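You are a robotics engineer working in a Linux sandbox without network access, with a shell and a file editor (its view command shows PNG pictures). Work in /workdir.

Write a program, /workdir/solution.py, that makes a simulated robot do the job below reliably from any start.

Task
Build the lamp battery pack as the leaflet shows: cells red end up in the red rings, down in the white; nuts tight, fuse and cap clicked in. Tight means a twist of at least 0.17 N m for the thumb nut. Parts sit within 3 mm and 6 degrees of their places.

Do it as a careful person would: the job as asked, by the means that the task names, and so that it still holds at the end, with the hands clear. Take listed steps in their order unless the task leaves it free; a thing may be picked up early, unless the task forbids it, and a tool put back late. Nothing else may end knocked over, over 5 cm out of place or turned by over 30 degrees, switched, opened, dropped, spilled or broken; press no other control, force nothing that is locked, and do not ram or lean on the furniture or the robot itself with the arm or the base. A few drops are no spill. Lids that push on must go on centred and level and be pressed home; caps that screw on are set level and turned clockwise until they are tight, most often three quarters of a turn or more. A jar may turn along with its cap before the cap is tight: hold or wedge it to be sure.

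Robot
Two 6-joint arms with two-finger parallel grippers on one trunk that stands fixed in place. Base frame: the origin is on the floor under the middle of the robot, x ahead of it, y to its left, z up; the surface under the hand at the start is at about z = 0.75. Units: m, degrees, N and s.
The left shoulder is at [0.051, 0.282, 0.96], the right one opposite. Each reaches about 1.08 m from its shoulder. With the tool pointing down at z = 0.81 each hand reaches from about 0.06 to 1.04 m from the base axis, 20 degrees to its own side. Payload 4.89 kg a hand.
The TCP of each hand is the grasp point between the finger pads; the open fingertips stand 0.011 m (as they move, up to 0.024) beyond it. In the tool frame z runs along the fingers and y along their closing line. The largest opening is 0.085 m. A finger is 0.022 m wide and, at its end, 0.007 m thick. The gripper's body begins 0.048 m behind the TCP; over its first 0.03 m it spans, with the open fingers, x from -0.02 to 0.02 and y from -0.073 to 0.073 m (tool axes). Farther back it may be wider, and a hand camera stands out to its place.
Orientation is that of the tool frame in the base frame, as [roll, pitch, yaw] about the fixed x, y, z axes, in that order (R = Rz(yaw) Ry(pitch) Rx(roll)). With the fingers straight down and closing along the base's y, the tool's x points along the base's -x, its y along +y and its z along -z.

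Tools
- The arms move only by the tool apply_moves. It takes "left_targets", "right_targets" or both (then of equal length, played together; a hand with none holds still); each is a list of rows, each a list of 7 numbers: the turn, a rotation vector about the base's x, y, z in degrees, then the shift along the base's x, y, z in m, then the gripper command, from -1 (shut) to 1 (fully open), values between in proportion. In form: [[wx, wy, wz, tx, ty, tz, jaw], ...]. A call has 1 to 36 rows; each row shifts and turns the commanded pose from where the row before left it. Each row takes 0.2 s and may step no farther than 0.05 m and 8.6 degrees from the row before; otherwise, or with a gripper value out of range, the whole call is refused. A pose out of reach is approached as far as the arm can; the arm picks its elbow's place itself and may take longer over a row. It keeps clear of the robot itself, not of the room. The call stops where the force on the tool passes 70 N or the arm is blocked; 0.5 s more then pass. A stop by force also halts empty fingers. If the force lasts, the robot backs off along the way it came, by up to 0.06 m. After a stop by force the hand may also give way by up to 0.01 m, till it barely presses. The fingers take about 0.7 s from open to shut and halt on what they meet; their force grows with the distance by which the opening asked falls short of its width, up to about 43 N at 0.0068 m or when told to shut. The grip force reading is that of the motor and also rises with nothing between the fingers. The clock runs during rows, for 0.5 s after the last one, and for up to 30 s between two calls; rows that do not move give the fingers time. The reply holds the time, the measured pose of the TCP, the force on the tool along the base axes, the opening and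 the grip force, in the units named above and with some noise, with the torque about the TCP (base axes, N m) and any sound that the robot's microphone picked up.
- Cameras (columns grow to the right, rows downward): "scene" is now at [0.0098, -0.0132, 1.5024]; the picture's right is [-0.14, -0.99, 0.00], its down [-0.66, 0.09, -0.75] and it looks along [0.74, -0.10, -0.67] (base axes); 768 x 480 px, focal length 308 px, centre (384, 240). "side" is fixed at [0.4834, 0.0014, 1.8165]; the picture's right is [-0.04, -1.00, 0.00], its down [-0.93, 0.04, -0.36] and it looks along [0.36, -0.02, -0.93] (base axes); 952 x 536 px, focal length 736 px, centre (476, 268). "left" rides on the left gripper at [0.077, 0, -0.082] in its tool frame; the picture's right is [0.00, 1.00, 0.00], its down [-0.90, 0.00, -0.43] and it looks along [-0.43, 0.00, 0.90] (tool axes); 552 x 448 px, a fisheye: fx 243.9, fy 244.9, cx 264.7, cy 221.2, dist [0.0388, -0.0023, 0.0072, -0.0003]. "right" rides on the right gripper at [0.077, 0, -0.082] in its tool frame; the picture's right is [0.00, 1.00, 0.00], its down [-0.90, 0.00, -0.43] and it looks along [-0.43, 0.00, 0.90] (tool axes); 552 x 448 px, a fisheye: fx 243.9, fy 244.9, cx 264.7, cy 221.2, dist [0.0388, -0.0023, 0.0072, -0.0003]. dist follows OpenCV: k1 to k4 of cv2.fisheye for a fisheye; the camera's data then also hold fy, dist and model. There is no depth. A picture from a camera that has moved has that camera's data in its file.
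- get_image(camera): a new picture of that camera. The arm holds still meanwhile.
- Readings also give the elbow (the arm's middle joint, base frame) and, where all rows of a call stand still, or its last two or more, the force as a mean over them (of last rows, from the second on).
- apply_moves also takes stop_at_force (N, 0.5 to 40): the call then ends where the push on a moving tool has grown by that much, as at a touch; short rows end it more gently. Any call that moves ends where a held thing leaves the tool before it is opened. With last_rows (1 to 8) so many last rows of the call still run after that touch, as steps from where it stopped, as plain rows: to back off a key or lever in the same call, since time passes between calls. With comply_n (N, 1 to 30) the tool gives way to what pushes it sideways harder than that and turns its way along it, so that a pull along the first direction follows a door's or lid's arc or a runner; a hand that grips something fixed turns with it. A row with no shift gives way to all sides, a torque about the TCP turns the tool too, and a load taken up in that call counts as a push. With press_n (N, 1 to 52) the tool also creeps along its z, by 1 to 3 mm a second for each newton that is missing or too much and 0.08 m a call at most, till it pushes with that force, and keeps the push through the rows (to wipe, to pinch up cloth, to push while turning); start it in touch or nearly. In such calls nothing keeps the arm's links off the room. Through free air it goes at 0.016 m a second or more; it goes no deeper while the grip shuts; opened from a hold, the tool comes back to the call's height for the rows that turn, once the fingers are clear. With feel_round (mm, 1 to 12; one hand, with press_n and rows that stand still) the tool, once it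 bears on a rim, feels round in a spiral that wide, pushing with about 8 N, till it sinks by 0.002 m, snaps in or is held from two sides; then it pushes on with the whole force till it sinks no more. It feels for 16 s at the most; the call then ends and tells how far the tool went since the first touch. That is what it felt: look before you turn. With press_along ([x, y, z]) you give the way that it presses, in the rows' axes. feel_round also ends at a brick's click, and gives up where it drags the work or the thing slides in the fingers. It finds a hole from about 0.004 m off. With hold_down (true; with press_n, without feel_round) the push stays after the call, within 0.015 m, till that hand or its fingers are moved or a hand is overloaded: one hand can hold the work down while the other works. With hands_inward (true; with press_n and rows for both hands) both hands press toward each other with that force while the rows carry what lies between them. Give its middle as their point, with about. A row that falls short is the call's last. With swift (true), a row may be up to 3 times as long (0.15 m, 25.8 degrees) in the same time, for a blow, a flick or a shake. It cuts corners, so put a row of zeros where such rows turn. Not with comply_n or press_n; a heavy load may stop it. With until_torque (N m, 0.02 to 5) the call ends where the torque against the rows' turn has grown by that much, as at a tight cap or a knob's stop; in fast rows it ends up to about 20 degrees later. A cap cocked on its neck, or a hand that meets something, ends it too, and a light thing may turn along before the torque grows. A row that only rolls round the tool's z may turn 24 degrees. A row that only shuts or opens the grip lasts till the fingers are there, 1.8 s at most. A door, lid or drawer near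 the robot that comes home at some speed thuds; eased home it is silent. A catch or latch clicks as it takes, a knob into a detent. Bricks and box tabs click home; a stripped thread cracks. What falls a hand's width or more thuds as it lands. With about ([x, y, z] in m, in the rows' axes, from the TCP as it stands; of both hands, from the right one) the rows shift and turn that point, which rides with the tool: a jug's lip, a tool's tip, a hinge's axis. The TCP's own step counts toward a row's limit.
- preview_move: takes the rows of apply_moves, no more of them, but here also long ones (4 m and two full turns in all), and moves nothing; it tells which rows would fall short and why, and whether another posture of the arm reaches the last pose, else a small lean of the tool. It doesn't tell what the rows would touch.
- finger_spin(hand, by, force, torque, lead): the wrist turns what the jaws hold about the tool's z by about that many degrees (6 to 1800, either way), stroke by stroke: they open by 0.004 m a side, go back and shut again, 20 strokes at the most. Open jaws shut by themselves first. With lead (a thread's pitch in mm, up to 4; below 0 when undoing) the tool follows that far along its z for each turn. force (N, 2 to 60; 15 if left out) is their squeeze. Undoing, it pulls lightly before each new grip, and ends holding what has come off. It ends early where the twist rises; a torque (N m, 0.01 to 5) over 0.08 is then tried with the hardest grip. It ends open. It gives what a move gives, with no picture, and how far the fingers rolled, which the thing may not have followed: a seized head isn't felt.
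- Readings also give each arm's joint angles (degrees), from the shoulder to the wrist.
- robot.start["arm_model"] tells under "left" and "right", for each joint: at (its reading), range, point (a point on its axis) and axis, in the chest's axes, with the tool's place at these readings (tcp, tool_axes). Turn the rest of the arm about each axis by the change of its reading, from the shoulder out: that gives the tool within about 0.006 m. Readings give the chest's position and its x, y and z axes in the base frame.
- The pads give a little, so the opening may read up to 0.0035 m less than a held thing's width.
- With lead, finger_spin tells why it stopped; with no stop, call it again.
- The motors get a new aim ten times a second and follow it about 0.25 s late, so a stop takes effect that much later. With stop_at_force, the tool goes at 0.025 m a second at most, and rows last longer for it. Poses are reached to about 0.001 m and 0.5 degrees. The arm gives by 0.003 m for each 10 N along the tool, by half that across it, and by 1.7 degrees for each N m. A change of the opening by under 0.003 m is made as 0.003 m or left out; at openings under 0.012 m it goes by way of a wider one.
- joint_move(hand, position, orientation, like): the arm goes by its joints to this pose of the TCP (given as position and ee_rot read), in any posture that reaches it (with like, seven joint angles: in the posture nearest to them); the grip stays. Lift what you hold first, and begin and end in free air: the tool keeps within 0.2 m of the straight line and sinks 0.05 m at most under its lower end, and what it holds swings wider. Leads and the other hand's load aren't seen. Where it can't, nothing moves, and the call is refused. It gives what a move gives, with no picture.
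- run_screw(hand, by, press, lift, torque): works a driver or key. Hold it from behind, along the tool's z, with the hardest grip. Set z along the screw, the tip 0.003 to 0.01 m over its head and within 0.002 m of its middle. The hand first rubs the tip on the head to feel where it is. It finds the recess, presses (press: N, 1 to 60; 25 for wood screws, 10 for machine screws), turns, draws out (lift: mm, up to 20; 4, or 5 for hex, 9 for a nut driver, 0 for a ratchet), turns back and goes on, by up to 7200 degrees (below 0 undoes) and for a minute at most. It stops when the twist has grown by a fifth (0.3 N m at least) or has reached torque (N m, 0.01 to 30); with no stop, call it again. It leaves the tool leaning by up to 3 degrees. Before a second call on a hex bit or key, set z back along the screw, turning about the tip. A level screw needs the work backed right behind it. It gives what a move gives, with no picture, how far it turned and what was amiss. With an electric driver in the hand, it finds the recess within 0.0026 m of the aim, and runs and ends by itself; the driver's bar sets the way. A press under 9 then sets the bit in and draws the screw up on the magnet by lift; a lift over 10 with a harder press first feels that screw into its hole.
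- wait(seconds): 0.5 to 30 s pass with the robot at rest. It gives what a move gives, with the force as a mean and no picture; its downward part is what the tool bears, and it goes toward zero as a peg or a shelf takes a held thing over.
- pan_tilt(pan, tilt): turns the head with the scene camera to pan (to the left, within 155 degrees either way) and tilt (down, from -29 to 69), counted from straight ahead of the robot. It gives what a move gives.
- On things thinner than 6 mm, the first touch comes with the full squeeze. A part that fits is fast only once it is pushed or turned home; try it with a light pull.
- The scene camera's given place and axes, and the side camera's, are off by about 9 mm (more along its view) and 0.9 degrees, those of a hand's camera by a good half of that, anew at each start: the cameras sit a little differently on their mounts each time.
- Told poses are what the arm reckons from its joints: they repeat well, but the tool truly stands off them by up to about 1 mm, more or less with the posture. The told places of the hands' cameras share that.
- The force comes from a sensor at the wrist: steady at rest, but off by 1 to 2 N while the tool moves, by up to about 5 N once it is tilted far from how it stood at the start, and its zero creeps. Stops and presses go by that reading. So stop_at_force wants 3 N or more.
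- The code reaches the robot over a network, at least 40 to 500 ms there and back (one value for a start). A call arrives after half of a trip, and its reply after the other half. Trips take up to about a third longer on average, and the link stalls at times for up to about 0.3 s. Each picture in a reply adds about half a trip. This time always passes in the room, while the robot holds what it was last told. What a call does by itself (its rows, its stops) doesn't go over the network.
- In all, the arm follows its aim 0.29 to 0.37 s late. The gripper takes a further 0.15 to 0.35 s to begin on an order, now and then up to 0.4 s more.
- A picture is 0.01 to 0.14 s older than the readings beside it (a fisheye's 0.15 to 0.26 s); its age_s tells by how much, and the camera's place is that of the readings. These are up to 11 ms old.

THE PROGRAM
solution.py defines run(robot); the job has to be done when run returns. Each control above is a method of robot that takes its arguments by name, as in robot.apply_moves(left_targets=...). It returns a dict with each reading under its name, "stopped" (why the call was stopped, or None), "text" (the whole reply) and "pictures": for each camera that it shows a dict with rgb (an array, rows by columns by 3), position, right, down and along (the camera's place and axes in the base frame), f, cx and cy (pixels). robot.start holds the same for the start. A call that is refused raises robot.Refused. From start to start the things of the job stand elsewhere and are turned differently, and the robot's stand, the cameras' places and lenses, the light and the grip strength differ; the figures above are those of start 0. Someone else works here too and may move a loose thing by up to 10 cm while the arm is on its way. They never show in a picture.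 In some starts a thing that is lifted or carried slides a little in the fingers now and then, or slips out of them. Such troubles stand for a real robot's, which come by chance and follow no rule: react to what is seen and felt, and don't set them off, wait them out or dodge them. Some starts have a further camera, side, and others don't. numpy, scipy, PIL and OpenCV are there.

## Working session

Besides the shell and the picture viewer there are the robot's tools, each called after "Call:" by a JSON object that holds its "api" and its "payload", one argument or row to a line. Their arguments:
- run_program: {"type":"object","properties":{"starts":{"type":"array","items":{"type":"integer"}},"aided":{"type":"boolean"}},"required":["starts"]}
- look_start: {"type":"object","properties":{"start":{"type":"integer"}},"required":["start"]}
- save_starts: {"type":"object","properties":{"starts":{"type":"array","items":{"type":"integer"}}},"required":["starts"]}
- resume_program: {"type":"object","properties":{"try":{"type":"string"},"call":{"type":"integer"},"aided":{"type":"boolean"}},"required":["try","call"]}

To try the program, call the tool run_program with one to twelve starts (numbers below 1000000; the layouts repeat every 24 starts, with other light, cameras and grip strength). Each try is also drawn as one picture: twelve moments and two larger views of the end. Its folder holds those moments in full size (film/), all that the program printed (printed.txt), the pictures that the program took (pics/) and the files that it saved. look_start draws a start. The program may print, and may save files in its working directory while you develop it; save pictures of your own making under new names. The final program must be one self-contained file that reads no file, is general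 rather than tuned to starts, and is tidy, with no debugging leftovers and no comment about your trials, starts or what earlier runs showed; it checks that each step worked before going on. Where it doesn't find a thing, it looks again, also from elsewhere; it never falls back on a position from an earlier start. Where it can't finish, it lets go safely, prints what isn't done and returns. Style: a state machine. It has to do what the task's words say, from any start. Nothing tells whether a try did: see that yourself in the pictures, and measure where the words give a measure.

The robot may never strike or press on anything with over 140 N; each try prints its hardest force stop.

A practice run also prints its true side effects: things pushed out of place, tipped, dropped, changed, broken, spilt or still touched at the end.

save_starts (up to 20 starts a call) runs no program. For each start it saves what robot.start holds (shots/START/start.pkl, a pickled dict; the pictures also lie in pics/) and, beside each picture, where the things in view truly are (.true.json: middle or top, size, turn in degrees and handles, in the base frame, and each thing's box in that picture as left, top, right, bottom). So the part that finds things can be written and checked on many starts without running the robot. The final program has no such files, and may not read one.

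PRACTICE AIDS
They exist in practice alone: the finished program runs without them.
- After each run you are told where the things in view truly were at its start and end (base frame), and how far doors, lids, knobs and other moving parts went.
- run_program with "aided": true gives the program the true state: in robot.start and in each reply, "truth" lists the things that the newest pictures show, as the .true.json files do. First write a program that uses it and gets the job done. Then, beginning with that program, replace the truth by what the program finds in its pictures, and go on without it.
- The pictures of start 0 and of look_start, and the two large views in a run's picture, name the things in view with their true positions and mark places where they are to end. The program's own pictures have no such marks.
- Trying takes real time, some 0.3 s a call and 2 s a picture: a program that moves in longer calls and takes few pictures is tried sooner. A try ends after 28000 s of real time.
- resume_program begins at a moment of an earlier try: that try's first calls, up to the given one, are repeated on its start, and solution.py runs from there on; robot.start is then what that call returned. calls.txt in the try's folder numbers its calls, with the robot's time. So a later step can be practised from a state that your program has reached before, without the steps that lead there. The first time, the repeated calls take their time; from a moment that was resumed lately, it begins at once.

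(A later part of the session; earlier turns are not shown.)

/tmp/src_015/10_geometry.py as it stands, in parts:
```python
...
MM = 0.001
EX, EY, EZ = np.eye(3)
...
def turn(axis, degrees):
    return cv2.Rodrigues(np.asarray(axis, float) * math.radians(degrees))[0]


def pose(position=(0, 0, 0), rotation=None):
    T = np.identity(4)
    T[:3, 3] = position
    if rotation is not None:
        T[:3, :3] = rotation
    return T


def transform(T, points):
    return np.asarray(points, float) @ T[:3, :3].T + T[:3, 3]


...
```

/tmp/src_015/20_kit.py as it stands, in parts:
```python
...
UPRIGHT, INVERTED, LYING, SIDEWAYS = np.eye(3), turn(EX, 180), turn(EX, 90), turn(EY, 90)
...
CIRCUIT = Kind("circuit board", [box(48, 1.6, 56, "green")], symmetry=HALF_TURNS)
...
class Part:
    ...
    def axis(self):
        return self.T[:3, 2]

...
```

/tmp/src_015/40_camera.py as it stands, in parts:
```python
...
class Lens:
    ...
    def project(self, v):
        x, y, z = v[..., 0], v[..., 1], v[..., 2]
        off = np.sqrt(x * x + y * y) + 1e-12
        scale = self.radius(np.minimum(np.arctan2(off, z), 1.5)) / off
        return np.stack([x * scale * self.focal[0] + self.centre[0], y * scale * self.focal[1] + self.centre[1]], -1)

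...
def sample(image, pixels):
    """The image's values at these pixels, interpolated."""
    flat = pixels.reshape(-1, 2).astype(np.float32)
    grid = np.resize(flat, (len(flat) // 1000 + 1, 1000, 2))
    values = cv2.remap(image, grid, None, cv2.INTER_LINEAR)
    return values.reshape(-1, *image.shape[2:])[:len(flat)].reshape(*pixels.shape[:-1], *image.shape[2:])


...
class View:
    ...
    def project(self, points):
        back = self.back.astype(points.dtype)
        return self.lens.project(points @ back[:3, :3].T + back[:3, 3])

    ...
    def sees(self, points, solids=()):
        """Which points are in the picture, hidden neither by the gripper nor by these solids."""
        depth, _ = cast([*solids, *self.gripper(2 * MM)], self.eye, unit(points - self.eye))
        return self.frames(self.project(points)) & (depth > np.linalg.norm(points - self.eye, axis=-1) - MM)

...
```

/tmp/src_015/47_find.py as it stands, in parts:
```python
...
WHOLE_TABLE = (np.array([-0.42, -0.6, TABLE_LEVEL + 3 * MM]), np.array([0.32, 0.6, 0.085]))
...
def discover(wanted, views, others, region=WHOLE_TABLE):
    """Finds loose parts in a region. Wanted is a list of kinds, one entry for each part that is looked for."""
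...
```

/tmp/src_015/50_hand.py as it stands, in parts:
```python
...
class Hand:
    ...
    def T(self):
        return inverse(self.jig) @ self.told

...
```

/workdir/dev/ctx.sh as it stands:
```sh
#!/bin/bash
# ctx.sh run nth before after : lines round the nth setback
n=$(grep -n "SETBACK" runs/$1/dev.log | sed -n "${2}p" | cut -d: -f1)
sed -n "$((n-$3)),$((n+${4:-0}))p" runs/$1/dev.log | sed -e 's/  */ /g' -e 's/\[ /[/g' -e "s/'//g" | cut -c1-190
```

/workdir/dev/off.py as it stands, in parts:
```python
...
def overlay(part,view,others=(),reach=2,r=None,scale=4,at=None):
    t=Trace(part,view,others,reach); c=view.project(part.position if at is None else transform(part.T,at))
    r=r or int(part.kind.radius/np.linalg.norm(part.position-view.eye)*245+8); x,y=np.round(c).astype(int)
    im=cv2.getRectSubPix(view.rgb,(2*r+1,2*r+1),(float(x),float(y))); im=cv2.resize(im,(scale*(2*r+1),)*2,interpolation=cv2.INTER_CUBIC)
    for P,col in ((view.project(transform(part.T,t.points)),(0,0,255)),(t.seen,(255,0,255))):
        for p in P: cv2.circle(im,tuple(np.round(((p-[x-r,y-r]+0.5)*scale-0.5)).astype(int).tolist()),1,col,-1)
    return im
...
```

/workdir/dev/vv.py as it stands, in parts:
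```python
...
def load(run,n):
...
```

View /tmp/vv.png

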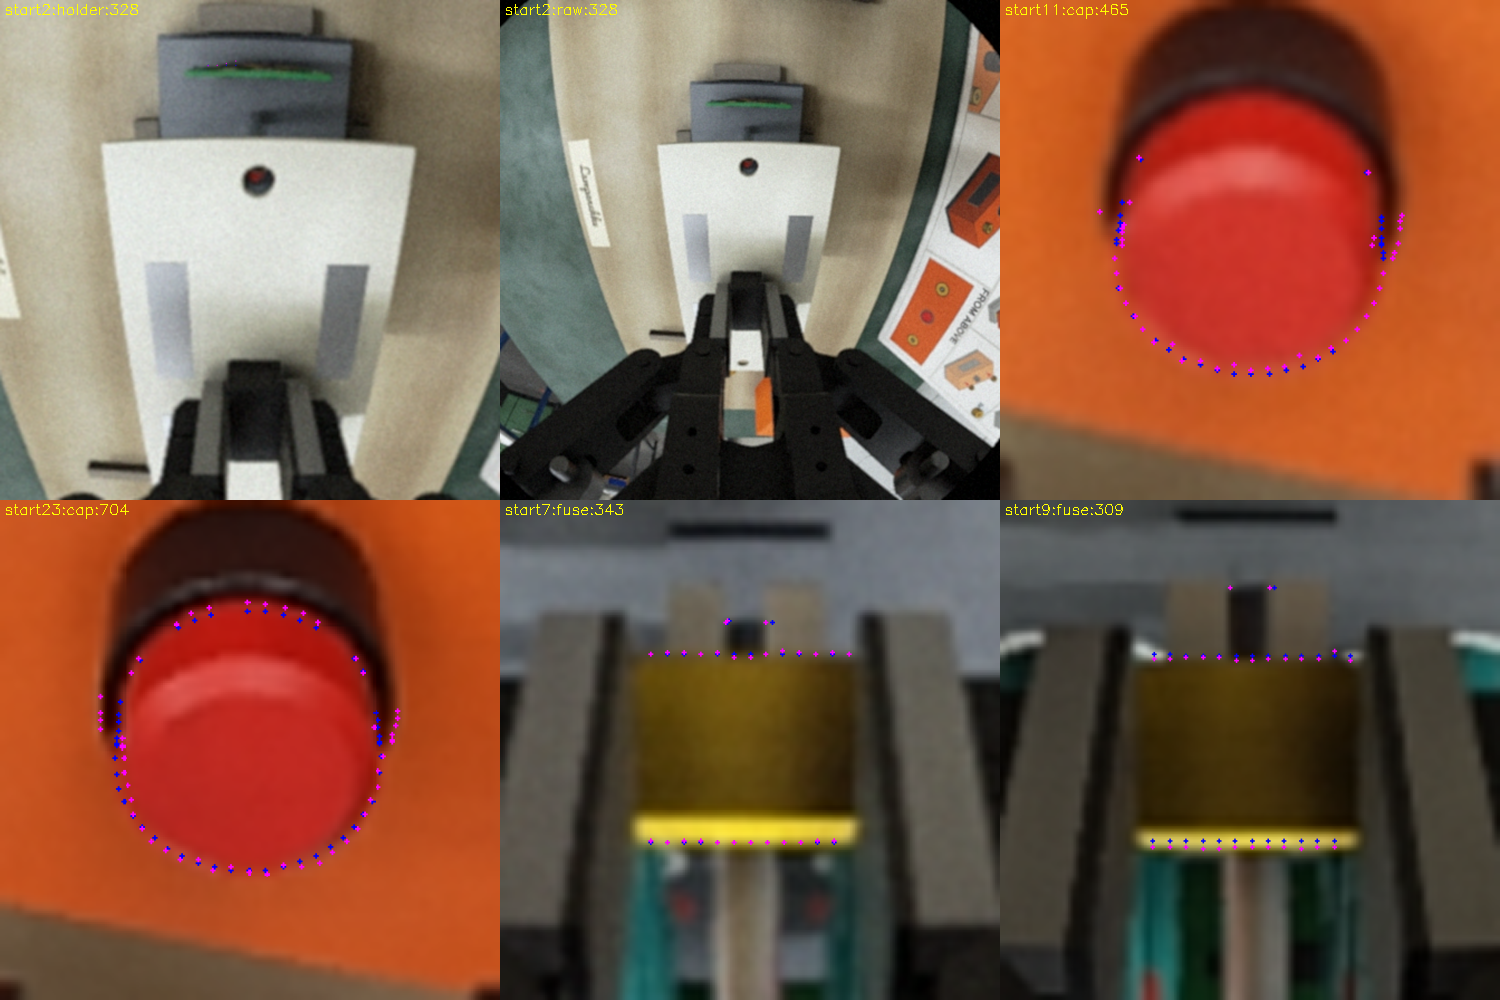

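```bash
cd /workdir && for s in 0 1 9 38; do grep "socket cap" runs/015_start$s/dev.log | sed -e 's/  */ /g' | cut -c1-150; echo; done; dev/ctx.sh 015_start3 1 14 40 | grep -v " look$" | head -40; python3 - <<'EOF'
import pickle,glob
f=sorted(glob.glob('/workdir/runs/015_start3/v*.pkl'))[-1]; d=pickle.load(open(f,'rb'))
print(f,[t for t in d['truth'] if 'circuit' in t['name']],[(n,T.round(3)) for n,T in d['snap']['loose'] if 'circ' in n])
f=sorted(glob.glob('/workdir/runs/015_start21/v*.pkl'))[-1]; d=pickle.load(open(f,'rb'))
print(f,[t for t in d['truth'] if 'fuse' in t['name']],[(n,T.round(4)) for n,T in d['snap']['loose'] if 'fuse' in n])
EOF
grep -h "left the" runs/015_*/dev.log runs/013_*/dev.log | sort | uniq -c | sort -rn | cut -c1-200 | head -40
```

```text
 PLAN socket cap left [-91.4 359.5 -6.3] -> [-0.4 -0.1 85.7] seat cost 6.7 tilts [8, 7] camera 150 hold [ 6. 0. 22.8]
 fit socket cap met 1.00 [-91.5 359.5 -7.8] moved [-0.2 -0.1 -1.6] [-0.1 0. 0. ] err [-1.3 -0.5 -1.8] truetilt 0 yaw -90.0
 fit socket cap met 1.00 [-91.5 359.5 -8. ] moved [ 0. 0. -0.2] [-0.4 -0.1 0. ] err [-1.3 -0.6 -2. ] truetilt 0 yaw -90.0
 fit socket cap met 0.88 [-91.1 359.6 -7.8] moved [0.4 0.1 0. ] [-0.2 -0.7 0. ] err [-0.8 -0.4 -1.8] truetilt 0 yaw -90.0
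 fit socket cap met 0.92 [-91.5 359.6 -7.6] moved [0. 0.1 0.3] [-0.1 -0.1 0. ] err [-1.3 -0.4 -1.6] truetilt 0 yaw -90.0
 track socket cap met 0.52 [-92.4 360.2 27.2] moved [-0.3 0.2 -0.2] [ 0. -0.2 0. ] err [-1.2 -0.8 -1.8] truetilt 0 yaw -90.0
 track socket cap met 0.62 [ -0.7 0.5 117.2] moved [-0. 0.5 -0.7] [ 0.1 0. -0. ] err [ 0.5 0.4 -1.8] truetilt 0 yaw -120.0
 track socket cap met 0.60 [ 0.5 -1. 102.4] moved [ 0.2 0.3 -0.3] [ 0.1 -0. -0. ] err [ 0.7 -0.1 -1.6] truetilt 0 yaw -120.0
 fit socket cap met 0.63 [-1. 0.2 87.2] moved [-0.6 -0. 1.5] [-2. -1.1 0. ] err [ 0.3 -0.1 -1.8] truetilt 0 yaw -120.0

 PLAN socket cap left [-91.3 359.3 -6.1] -> [-0.7 0.3 86.1] seat cost 6.6 tilts [8, 8] camera 165 hold [ 4.5 0. 22.6]
 fit socket cap met 0.97 [-91.9 359.6 -7.1] moved [-0.6 0.3 -1. ] [-0. -0.1 0. ] err [-1.6 -0.4 -1.1] truetilt 0 yaw -90.0
 fit socket cap met 1.00 [-91.6 359.6 -7. ] moved [ 0.3 -0. 0.1] [-0.4 -0.2 -0. ] err [-1.4 -0.5 -1. ] truetilt 0 yaw -90.0
 fit socket cap met 0.89 [-91. 359.1 -6.9] moved [ 0.9 -0.5 0.1] [-0.1 -0.6 -0. ] err [-0.7 -0.9 -0.9] truetilt 0 yaw -90.0
 fit socket cap met 0.77 [-91.9 359.4 -7.3] moved [-0. -0.2 -0.2] [ 0. -0.3 0. ] err [-1.6 -0.6 -1.3] truetilt 0 yaw -90.0
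 track socket cap met 0.66 [-92.2 359.4 28.1] moved [-0.3 -0.1 0. ] [-0. -0.2 -0. ] err [-2. -0.6 -0.9] truetilt 0 yaw -90.0
 track socket cap met 0.61 [ -0.5 -0.3 119.3] moved [-0.4 -0.1 1.1] [-0.1 -0.2 0. ] err [-0.3 0.6 0.3] truetilt 1 yaw -105.0
 track socket cap met 0.65 [ -0.3 0.1 101.3] moved [-0.2 -0.1 0.7] [-0.1 -0.2 -0. ] err [-0.1 0. -0.7] truetilt 1 yaw -105.0
 fit socket cap met 0.63 [-0.6 -0.1 86.8] moved [-0.4 -0.4 1.2] [-0.8 -1.6 -0. ] err [-0.3 -0.2 -2.2] truetilt 0 yaw -105.0

 PLAN socket cap left [-91. 359.3 -6.2] -> [-0.8 0.6 85.7] seat cost 7.0 tilts [1, 15] camera 150 hold [ 4.4 0. 23.7]
 fit socket cap met 0.96 [-90.7 359.9 -7.5] moved [ 0.2 0.6 -1.3] [-0. 0. -0.] err [-0.8 -0.3 -1.5] truetilt 0 yaw -90.0
 fit socket cap met 1.00 [-90.8 359.8 -7.6] moved [-0. -0.1 -0. ] [ 0. 0. -0.] err [-0.9 -0.4 -1.6] truetilt 0 yaw -90.0
 PLAN socket cap left [-90.7 359.9 -7.5] -> [-0.8 0.6 85.7] seat cost 8.1 tilts [15, 15] camera 150 hold [ 4.1 0. 24.9]
 fit socket cap met 0.96 [-90.6 360. -6.7] moved [0.1 0.1 0.8] [-0. -0.1 0. ] err [-0.3 0. -0.7] truetilt 0 yaw -90.0
 fit socket cap met 0.95 [-91.6 360. -6.2] moved [-1. -0. 0.6] [-0.4 -1.5 0. ] err [-1.2 -0. -0.1] truetilt 0 yaw -90.0
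 fit socket cap met 0.75 [-92.5 360.1 -5.5] moved [-2. 0.1 1.2] [-0. -2.6 0. ] err [-2.1 0.1 0.5] truetilt 0 yaw -90.0
 fit socket cap met 0.81 [-90.7 360.1 -6.6] moved [-0.1 0.1 0.1] [-0.1 -0.3 0. ] err [-0.4 0.1 -0.6] truetilt 0 yaw -90.0
 track socket cap met 0.48 [-90. 360.5 28.3] moved [ 0.4 0.3 -0.3] [ 0.1 -0.2 0. ] err [ 0.2 -0.5 -0.7] truetilt 0 yaw -90.0
 track socket cap met 0.49 [ -1.5 0.4 117.7] moved [ 0.4 0.1 -0.1] [-0.1 -0.3 -0. ] err [ 0.7 -0.7 -0.3] truetilt 1 yaw -120.0
 track socket cap met 0.56 [ -1. 0.9 101.6] moved [ 0.5 -0. -0.1] [-0.1 -0.2 -0. ] err [ 0.2 -0.2 -0.4] truetilt 1 yaw -120.0
 fit socket cap met 0.59 [ 0.4 0.3 86.2] moved [ 1.2 -0.8 0.4] [-0.2 -2. -0. ] err [ 1.8 -0.9 -2.8] truetilt 0 yaw -120.0

 PLAN socket cap left [-89.8 360.1 -7.3] -> [-0.6 0.2 85.8] seat cost 7.5 tilts [0, 0] camera 165 hold [ 0. 0. 22.5]
 fit socket cap met 1.00 [-89.8 360.4 -7.4] moved [ 0. 0.3 -0.1] [-0.1 0. -0. ] err [ 0.4 0.4 -1.4] truetilt 0 yaw -90.0
 fit socket cap met 1.00 [-90. 360.4 -7.6] moved [-0.2 0. -0.2] [-0.2 -0. 0. ] err [ 0.2 0.4 -1.6] truetilt 0 yaw -90.0
 fit socket cap met 0.89 [-89.6 360.1 -7.5] moved [ 0.2 -0.2 -0.2] [-0.3 -0.7 0. ] err [ 0.7 0.1 -1.5] truetilt 0 yaw -90.0
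 fit socket cap met 0.97 [-89.8 360.3 -7.4] moved [ 0. -0.1 -0. ] [-0.1 -0.1 0. ] err [ 0.5 0.3 -1.4] truetilt 0 yaw -90.0
 track socket cap met 0.76 [-90. 360.6 27.4] moved [-0.6 0.1 -0.7] [ 0. -0.1 0. ] err [ 0.2 -0.4 -2.6] truetilt 0 yaw -90.0
 track socket cap met 0.88 [ -0.7 0.4 119.3] moved [-0.9 0.2 1.6] [-0.1 -0.2 0. ] err [-0.5 -0.6 -0.7] truetilt 0 yaw -105.0
 track socket cap met 0.55 [ 0.1 0.2 102.1] moved [-0.2 -0.1 0.1] [ 0. 0.1 -0. ] err [-0.7 0.1 0.1] truetilt 0 yaw -105.0
 fit socket cap met 0.73 [-1. -0.6 86.8] moved [-0.7 -0.5 1.2] [-0.7 -0.4 0. ] err [ 0.2 -0.7 -2.2] truetilt 0 yaw -105.0

 fit circuit board met 0.33 [-90. 200.5 3.8] moved [-0.3 -0.1 -0.2] [-0.8 -0.2 -0.6] err [0. -0.5 -2.2] truetilt 2 yaw -90.0
== grasp at call 250 t568
 251 t570 l rows2 [-108. 202.4 87.7] F [1.7 0. -1.1] w14.0 
 252 t573 l rows12 {sf: 5} [-107.8 203.5 43.5] F [1.9 0.1 -0.1] w14.0 
 fit circuit board met 0.36 [-90.1 200.5 4.1] moved [-0.4 -0.1 0.1] [0.5 -0. 0.1] err [-0.1 -0.5 -1.9] truetilt 2 yaw -90.0
 fit circuit board met 0.49 [-89.7 200.5 4. ] moved [0. -0.1 0. ] [0.1 0. 0.5] err [0.3 -0.5 -2. ] truetilt 2 yaw -90.0
 254 t574 l rows2 [-107.7 201.3 42.9] F [1.7 0.2 -0.7] w14.0 
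 255 t576 l rows1 [-107.7 201.8 42.8] F [2. 2.3 -0.7] w1.6 
 256 t577 l rows6 [-107.9 201.7 78.9] F [2.1 -0.1 -1.5] w1.6 
== carry at call 256 t577
 track circuit board met 0.31 [-89.9 199.4 40.3] moved [-0. -0.4 0.2] [0.3 0. 0.7] err [0.1 0.4 -1.7] truetilt 2 yaw -91.0
 258 t580 l rows19 [-96.6 191.3 165.2] F [1.8 0.5 -0.7] w0.0 [stopped in row 7 (left hand): the held thing left the tool]
!! SETBACK the circuit board has left the left hand
== recover at call 258 t580
 259 t581 l rows3 [-96.5 191.2 165. ] F [1.6 0.2 -0.8] w0.0 
== choose at call 259 t581
== search at call 259 t581
 260 t587 l rows23 [-78.7 188.5 164.1] F [0.7 0.1 -0.3] w85.2 
 262 t591 l rows14 [-89.3 220.3 161.3] F [1.4 0.2 -0.2] w85.2 
 264 t594 l rows14 [-78.7 189.4 163.9] F [2. 0.3 -1.1] w85.2 
 266 t598 l rows14 [-110.3 177.6 161.4] F [1.8 0.1 -0.7] w85.2 
 268 t601 l rows14 [-78.7 188.9 163.6] F [1.2 0. -0.3] w85.2 
 missing []
== choose at call 269 t601
!! SETBACK no way to fit a circuit board
== recover at call 269 t601
== choose at call 269 t601
!! SETBACK no way to fit a circuit board
== recover at call 269 t601
== choose at call 269 t601
!! SETBACK no way to fit a circuit board
== recover at call 269 t601
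== choose at call 269 t601
!! SETBACK no way to fit a circuit board
== recover at call 269 t601
== choose at call 269 t601
!! SETBACK no way to fit a circuit board
== recover at call 269 t601
== choose at call 269 t601
!! SETBACK no way to fit a circuit board
/workdir/runs/015_start3/v0269.pkl [{'name': 'circuit board', 'centre': [0.749, 0.118, 0.773], 'size': [0.002, 0.048, 0.056], 'yaw': 90.0, 'tilt': 112, 'foot_top_z': [0.762, 0.784]}] []
/workdir/runs/015_start21/v0307.pkl [{'name': 'plug fuse', 'centre': [0.778, -0.106, 0.77], 'size': [0.006, 0.019, 0.023], 'yaw': -155.0, 'tilt': 98, 'foot_top_z': [0.762, 0.777]}] [('fuse', array([[ 0.6123,  0.3654, -0.7012, -0.0645],
       [ 0.6582,  0.2557,  0.708 ,  0.006 ],
       [ 0.438 , -0.895 , -0.0839, -0.0183],
       [ 0.    ,  0.    ,  0.    ,  1.    ]]))]
      7 !! SETBACK the cell has left the left hand
      6 !! SETBACK the fuse has left the right hand
      2 !! SETBACK the thumb nut has left the right hand
      2 !! SETBACK the circuit board has left the left hand
      1 !! SETBACK the circuit board has left the right hand
      1 !! SETBACK the cell has left the right hand
      1   76 t224 l rows6  [112.   24.8  77.2] F [ 0.4 -0.2 -0.1] w0.0 ['stopped in row 6 (left hand): the held thing left the tool']
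      1   619 t1844 r rows6  [ -41.7 -400.2   38.9] F [-0.4 -0.6 -1.3] w0.0  ['stopped in row 6 (right hand): the held thing left the tool']
      1   407 t1085 r rows2  [  -0.1 -117.    24.8] F [ 1.  -0.9 -1.1] w0.0 ['stopped in row 2 (right hand): the held thing left the tool']
      1   406 t922 r rows6 {'press_n': 10, 'feel_round': 2} [   0.5 -117.8   21.6] F [-0.9  0.7  0.7] w0.0 ['the right: [0.0001, -0.0007, -0.0078]', 'stopped in row 6 (right hand): the held thing left
      1   395 t1083 r rows28  [-238.7    9.1  112.9] F [ 1.2  0.2 -0.3] w0.0  ['heard: thud', 'stopped in row 20 (right hand): the held thing left the tool']
      1   389 t1138 r rows36  [ -17.  -159.2   84.5] F [ 0.1 -1.2  1.3] w0.0  ['stopped in row 28 (right hand): the held thing left the tool']
      1   358 t826 r rows6 {'press_n': 10, 'feel_round': 3} [  -2.3 -106.4   32. ] F [-0.1  0.7  0. ] w0.0 ['the right: [-0.0027, -0.0038, -0.0053]', 'stopped in row 6 (right hand): the held thing lef
      1   337 t771 r rows34  [   0.2 -100.4   72.8] F [-2.6  0.1  0.5] w0.0 ['stopped in row 32 (right hand): the held thing left the tool']
      1   323 t922 l rows32  [ 51.7 213.  158.7] F [0.5 0.1 1.2] w0.0  ['heard: thud', 'stopped in row 14 (left hand): the held thing left the tool']
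      1   288 t648 r rows36  [-97.6 -52.2  70.3] F [-0.3 -0.7  4.1] w0.0 ['stopped in row 17 (right hand): the held thing left the tool']
      1   272 t680 r rows6  [-111.5  200.3   78.7] F [-0.5 -0.8 -0.2] w0.0  ['stopped in row 6 (right hand): the held thing left the tool']
      1   258 t654 r rows21  [  5.5 -19.6 159.3] F [-1.3  0.  -0.4] w0.0 ['heard: thud', 'stopped in row 15 (right hand): the held thing left the tool']
      1   258 t580 l rows19  [-96.6 191.3 165.2] F [ 1.8  0.5 -0.7] w0.0  ['stopped in row 7 (left hand): the held thing left the tool']
      1   255 t603 l rows6  [-108.4  201.9   78.3] F [ 2.4  0.  -1. ] w0.0 ['stopped in row 6 (left hand): the held thing left the tool']
      1   253 t635 l rows27  [ 85.  228.1 158.2] F [ 0.2 -2.3  0.8] w0.0  ['heard: thud', 'stopped in row 10 (left hand): the held thing left the tool']
      1   249 t615 l rows31  [ 73.5 335.7 158. ] F [-0.1 -0.2 -1.3] w0.0 ['stopped in row 5 (left hand): the held thing left the tool']
      1   228 t569 l rows6  [ 67.7 335.   79.8] F [ 0.4 -0.4  2.3] w0.0  ['stopped in row 6 (left hand): the held thing left the tool']
      1   204 t462 l rows31  [ 11.3 285.4 144.4] F [ 0.4  0.2 -0.1] w0.0  ['stopped in row 4 (left hand): the held thing left the tool']
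      1   184 t467 l rows6  [ 69.3 237.6  78.5] F [ 0.7 -2.1 -0.2] w0.0  ['stopped in row 6 (left hand): the held thing left the tool']
```

```bash
cd /workdir; ls runs/015_start0 | head -20; ls *.png 2>/dev/null | head -30
```

```text
calls.txt
dev.log
film
film.png
pics
printed.txt
s0064.pkl
s0085.pkl
s0109.pkl
s0130.pkl
s0150.pkl
s0174.pkl
s0195.pkl
s0215.pkl
s0236.pkl
s0257.pkl
s0285.pkl
s0293.pkl
s0315.pkl
s0336.pkl
```

View /workdir/start0/pics/000_side.png

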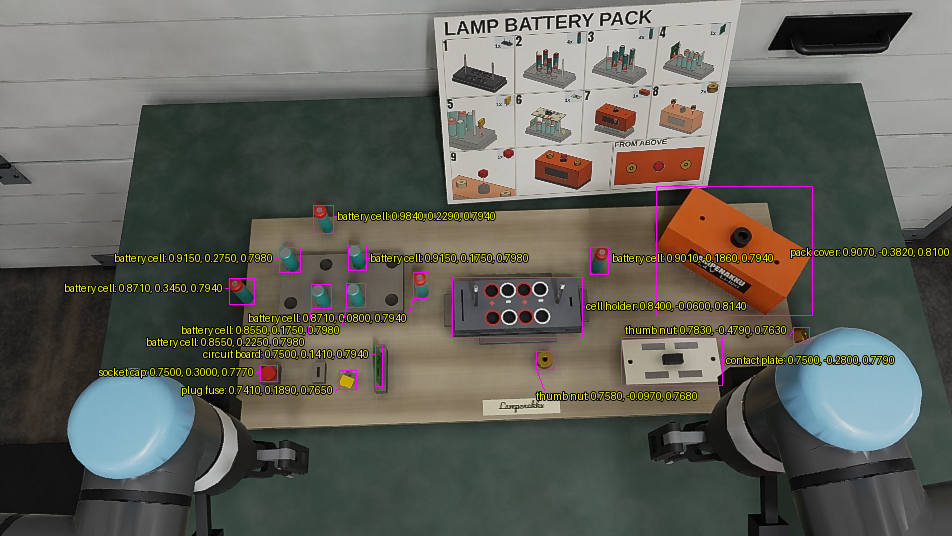

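```bash
cd /workdir && ls runs/015_start0/film | tail -4; python3 - <<'EOF'
import cv2,glob,numpy as np
ims=[]
for s in (0,1):
    for f in sorted(glob.glob(f'/workdir/runs/015_start{s}/film/*'))[-2:]:
        im=cv2.imread(f); print(f,im.shape); ims.append(cv2.resize(im,(800,int(800*im.shape[0]/im.shape[1]))))
h=min(i.shape[0] for i in ims); ims=[i[:h] for i in ims]
cv2.imwrite('/tmp/vv.png',np.vstack([np.hstack(ims[:2]),np.hstack(ims[2:])]))
EOF
```

```text
08_601s.png
09_749s.png
10_1139s.png
11_1260s.png
/workdir/runs/015_start0/film/10_1139s.png (400, 640, 3)
/workdir/runs/015_start0/film/11_1260s.png (400, 640, 3)
/workdir/runs/015_start1/film/10_1307s.png (400, 640, 3)
/workdir/runs/015_start1/film/11_1458s.png (400, 640, 3)
```

View /workdir/runs/015_start1/film.png

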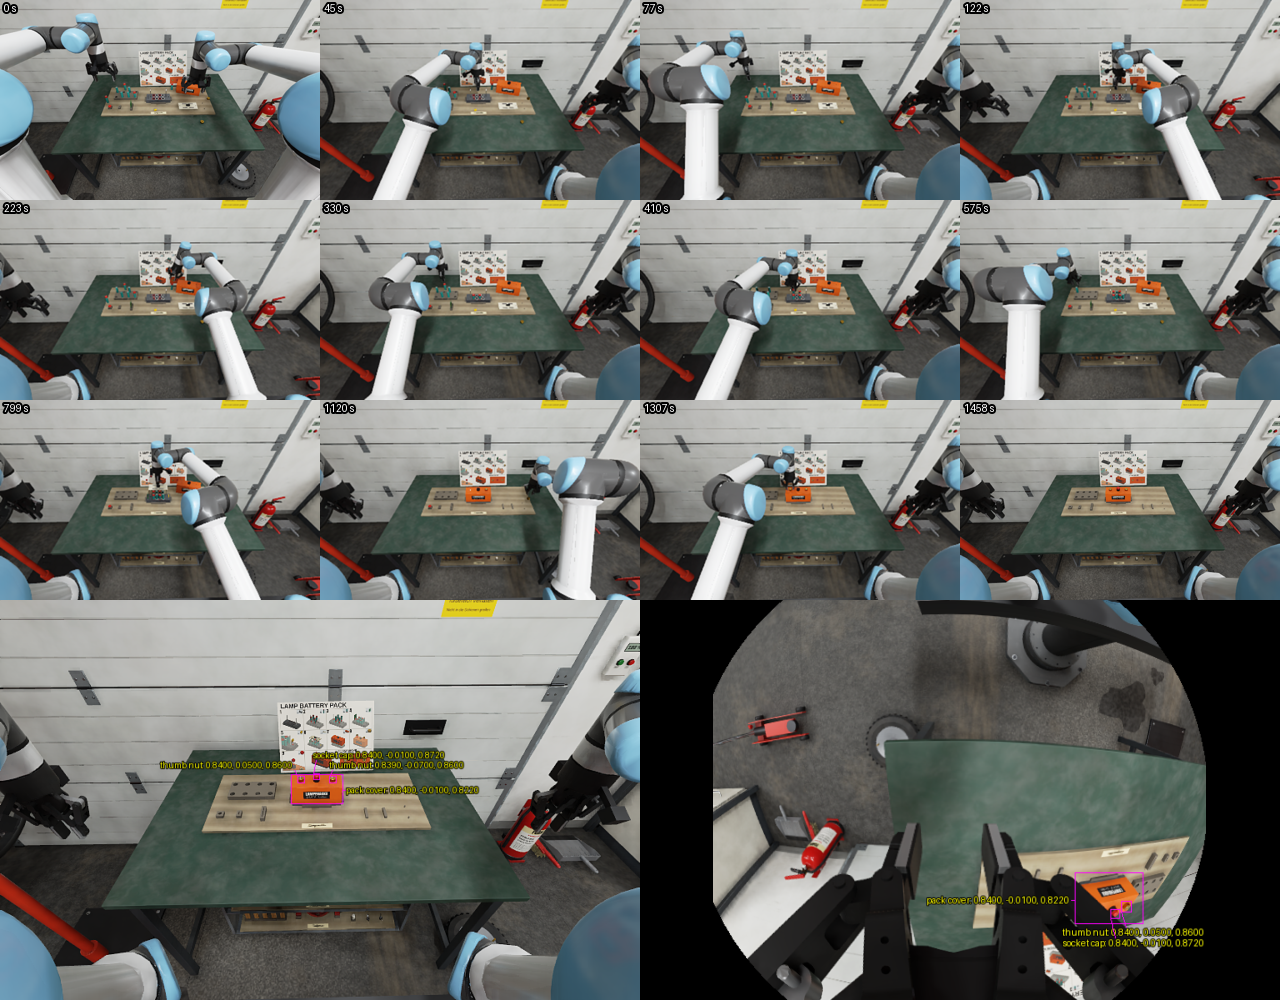

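```bash
cd /workdir/dev && export OMP_NUM_THREADS=1 OPENBLAS_NUM_THREADS=1 && cat > t_tmp.py <<'EOF'
from vv import *
import glob
ims=[]
for s in (0,1):
    im=cv2.imread(sorted(glob.glob(f'/workdir/runs/015_start{s}/film/*'))[-1])[...,::-1]; ims.append(cv2.resize(im[120:250,250:380],(375,375),interpolation=cv2.INTER_CUBIC))
def crop(run,n,P,r=45):
    v=load(run,n); c=v.project(np.array([P]))[0].astype(int); im=np.pad(v.rgb,((r,r),(r,r),(0,0)))[c[1]:c[1]+2*r,c[0]:c[0]+2*r]; return cv2.resize(im,(375,375),interpolation=cv2.INTER_CUBIC)
ims+= [crop('015_start3',n,(-0.091,0.228,-0.015),55) for n in (261,263,265,267)]
L=[int(f[-8:-4]) for f in sorted(glob.glob('/workdir/runs/015_start1/v*.pkl'))][:16]
P=np.array([-0.09,0.2,0.006]); V=[(n,load('015_start1',n)) for n in L]; V=[(n,v) for n,v in V if v.sees(P[None])[0]]
for sgn in (1,-1):
    n,v=max(V,key=lambda e: sgn*(e[1].eye-P)[1]/np.linalg.norm(e[1].eye-P)**2); ims.append(crop('015_start1',n,P,35))
cv2.imwrite('/tmp/vv.png',np.vstack([np.hstack(ims[:4]),np.hstack(ims[4:8])])[...,::-1])
EOF
python3 t_tmp.py
```

```text
(no output)
```

View /tmp/vv.png

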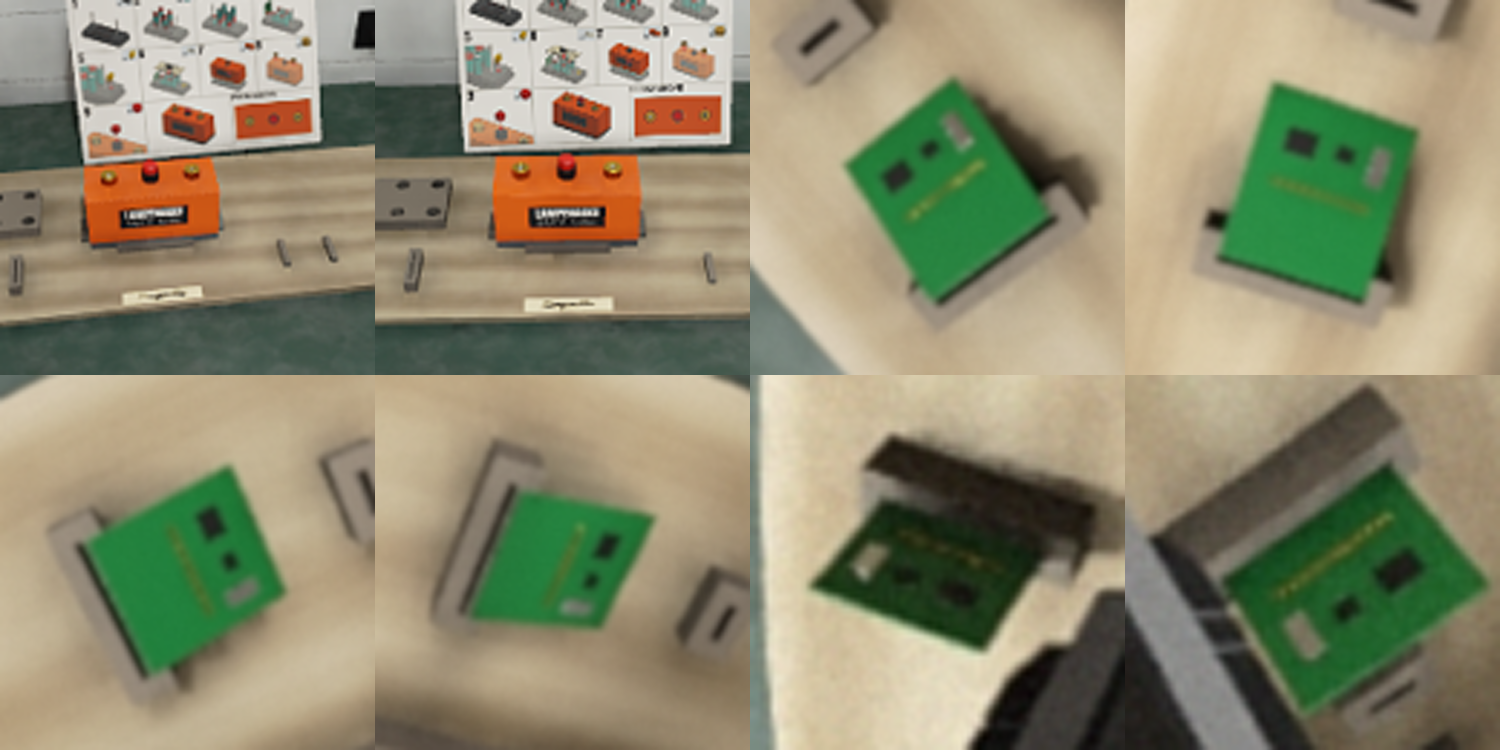

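```bash
cd /workdir/dev && export OMP_NUM_THREADS=1 OPENBLAS_NUM_THREADS=1 && cat > t_tmp.py <<'EOF'
from vv import *
V=[load('015_start3',n) for n in (261,263,265,267,269)]
o=V[0].others()
p=discover([CIRCUIT],V,o,np.clip([np.array([-0.25,0.05,-1]),np.array([0.07,0.37,1])],*WHOLE_TABLE))[0]
print(p.T.round(3))
if p.axis[2]>0: p.T=p.T@pose(rotation=INVERTED)
if p.T[2,1]<0: p.T=p.T@pose(rotation=turn(EZ,180))
print(p.T.round(3))
g=np.stack(np.meshgrid(np.arange(-30,30,0.1),[0.8],np.arange(34,-34,-0.1),indexing='ij'),-1)[:,0].transpose(1,0,2)*MM
im=np.mean([sample(v.rgb,v.project(transform(p.T,g))) for v in V],0).astype(np.uint8)
for k in range(0,600,50): cv2.line(im,(k,0),(k,680),(255,255,255) if k==300 else (90,90,255),1)
for k in range(40,680,50): cv2.line(im,(0,k),(600,k),(255,255,255) if k==340 else (90,90,255),1)
a=[cv2.resize(overlay(v.part,v,v.others(v.part),r=None,scale=4),(450,450),interpolation=cv2.INTER_AREA) for v in (load('015_start3',n) for n in (248,250))]
cv2.imwrite('/tmp/vv.png',np.hstack([im]+[np.pad(x,((0,230),(0,0),(0,0))) for x in a])[...,::-1])
EOF
ls ../runs/015_start3/v024* ../runs/015_start3/v025*; python3 t_tmp.py
```

```text
../runs/015_start3/v0241.pkl
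../runs/015_start3/v0246.pkl
../runs/015_start3/v0248.pkl
../runs/015_start3/v0250.pkl
../runs/015_start3/v0253.pkl
../runs/015_start3/v0257.pkl
[[ 1.   -0.   -0.01 -0.09]
 [-0.    0.38 -0.92  0.23]
 [ 0.01  0.92  0.38 -0.01]
 [ 0.    0.    0.    1.  ]]
[[-1.   -0.    0.01 -0.09]
 [ 0.    0.38  0.92  0.23]
 [-0.01  0.92 -0.38 -0.01]
 [ 0.    0.    0.    1.  ]]
```

View /tmp/vv.png

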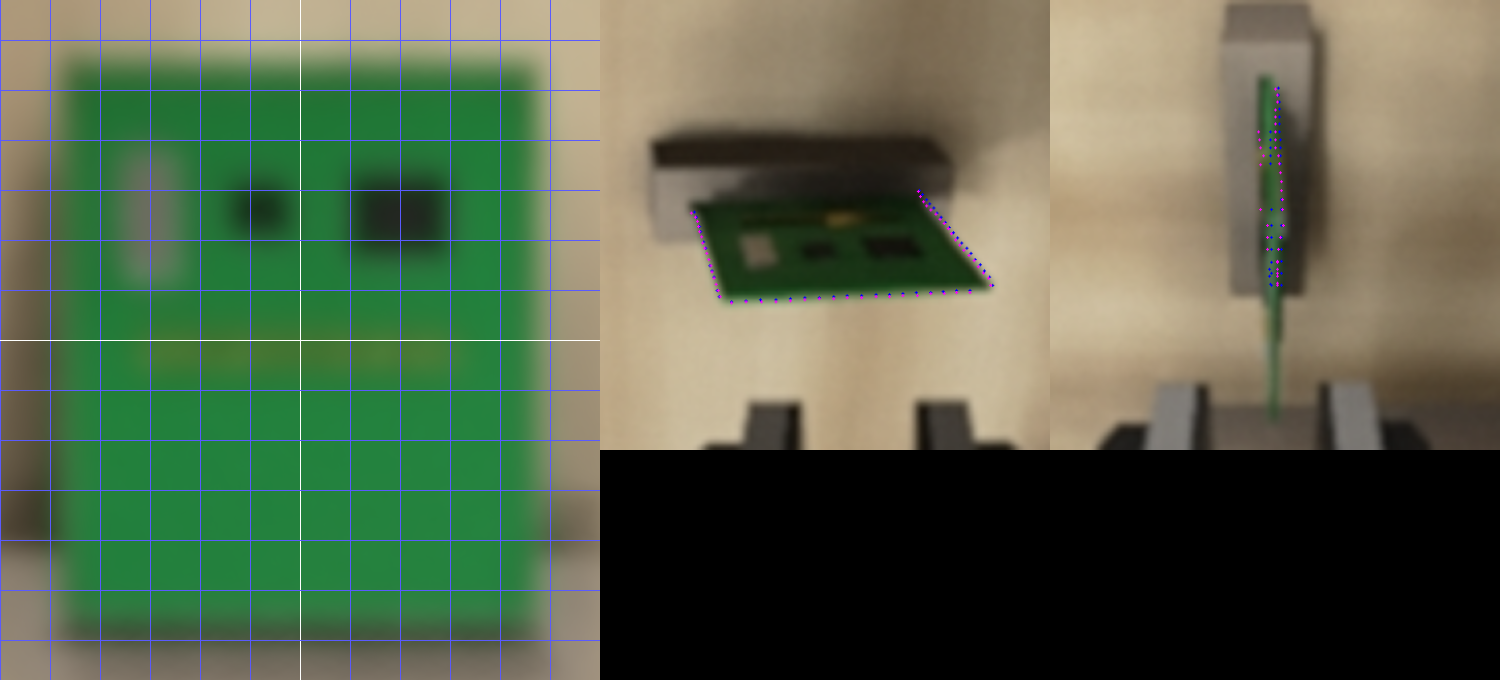

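```bash
cd /workdir && cat > dev/t_met.py <<'EOF'
"""lowest matches in the presence checks"""
import sys,re,collections
D=collections.defaultdict(list)
for run in sys.argv[1:]:
    for blk in open(f'/workdir/runs/{run}/dev.log').read().split('== ')[1:]:
        st=blk.split()[0]; F=re.findall(r'fit (.*?) met (\S+) .*?moved \[(.*?)\]',blk); call=blk.split()[3]
        F=[(k,float(m)) for k,m,_ in F if k!='holder']
        if not F: continue
        tag=f'{run[9:]}:{call}'
        if st=='approach':
            D[F[-1][0],'app1'].append((F[-1][1],tag))
            if len(F)>1: D[F[-1][0],'app2'].append((max(m for _,m in F[:-1]),tag))
        if st=='grasp': D[F[0][0],'grasp'].append((F[0][1],tag))
        if st=='verify': D[F[-1][0],'verify'].append((F[-1][1],tag))
        if st=='inspect':
            for k,m in F: D[k,'inspect'].append((m,tag))
for k in sorted(D):
    L=sorted(D[k]); print(k,len(L),'med',L[len(L)//2][0],' '.join(f'{m}@{t}' for m,t in L[:4]))
EOF
python3 dev/t_met.py $(cd runs; ls -d 015_*)
```

```text
('cell', 'app1') 105 med 0.86 0.65@21:264 0.75@0:85 0.76@12:216 0.76@1:64
('cell', 'app2') 105 med 0.82 0.68@0:85 0.7@15:64 0.7@7:131 0.71@2:148
('cell', 'grasp') 104 med 0.83 0.6@21:268 0.64@12:115 0.65@7:135 0.68@23:131
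('cell', 'inspect') 80 med 0.73 0.53@38:479 0.58@15:307 0.59@15:307 0.6@38:479
('cell', 'verify') 96 med 0.83 0.53@0:235 0.55@0:173 0.55@9:220 0.56@23:258
('circuit board', 'app1') 13 med 0.55 0.33@3:246 0.34@11:238 0.38@1:233 0.45@2:255
('circuit board', 'app2') 13 med 0.66 0.62@3:246 0.64@11:238 0.64@38:355 0.65@1:233
('circuit board', 'grasp') 13 med 0.42 0.3@23:266 0.33@9:272 0.35@0:240 0.36@12:290
('circuit board', 'inspect') 10 med 0.95 0.9@0:285 0.91@11:293 0.92@38:479 0.93@15:307
('circuit board', 'verify') 11 med 0.51 0.33@38:379 0.38@0:256 0.41@23:355 0.43@15:257
('contact plate', 'app1') 17 med 0.98 0.73@38:487 0.88@15:315 0.92@12:583 0.95@2:360
('contact plate', 'app2') 17 med 0.96 0.72@38:487 0.88@2:637 0.89@2:545 0.9@15:315
('contact plate', 'grasp') 17 med 0.79 0.62@12:589 0.62@15:320 0.64@11:307 0.66@9:334
('contact plate', 'verify') 9 med 0.96 0.72@38:508 0.94@12:606 0.95@1:312 0.96@15:336
('cover', 'app1') 10 med 0.94 0.09@12:307 0.77@38:509 0.86@7:383 0.88@12:607
('cover', 'app2') 10 med 0.95 0.08@12:307 0.75@38:509 0.89@15:337 0.91@12:607
('cover', 'grasp') 9 med 0.94 0.74@38:514 0.8@7:388 0.84@1:318 0.93@15:342
('cover', 'verify') 9 med 0.99 0.6@38:530 0.88@7:403 0.98@11:343 0.98@12:626
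('fuse', 'app1') 37 med 0.89 0.12@38:439 0.29@23:356 0.32@23:451 0.35@23:415
('fuse', 'app2') 37 med 0.87 0.11@38:439 0.34@23:415 0.34@23:469 0.35@23:379
('fuse', 'grasp') 26 med 0.94 0.0@23:364 0.61@7:308 0.76@15:287 0.81@23:497
('fuse', 'inspect') 10 med 0.8 0.71@38:479 0.74@12:575 0.78@1:283 0.79@15:307
('fuse', 'verify') 10 med 1.0 0.93@9:320 1.0@0:284 1.0@11:292 1.0@12:574
('socket cap', 'app1') 12 med 1.0 0.62@11:475 0.77@7:530 0.95@9:490 1.0@0:423
('socket cap', 'app2') 12 med 0.99 0.68@11:475 0.7@7:530 0.96@9:482 0.96@9:490
('socket cap', 'grasp') 8 med 0.81 0.75@23:685 0.75@9:494 0.8@11:445 0.81@12:707
('socket cap', 'verify') 8 med 0.63 0.58@7:516 0.59@9:511 0.61@12:725 0.62@11:464
('thumb nut', 'app1') 45 med 0.75 0.0@38:407 0.47@15:406 0.56@15:938 0.64@15:410
('thumb nut', 'app2') 45 med 0.76 0.49@15:406 0.53@38:407 0.57@15:917 0.57@15:973
('thumb nut', 'grasp') 25 med 0.84 0.38@15:414 0.55@9:411 0.56@0:340 0.61@11:381
('thumb nut', 'verify') 42 med 0.55 0.45@15:383 0.47@12:680 0.49@0:402 0.5@23:596
```

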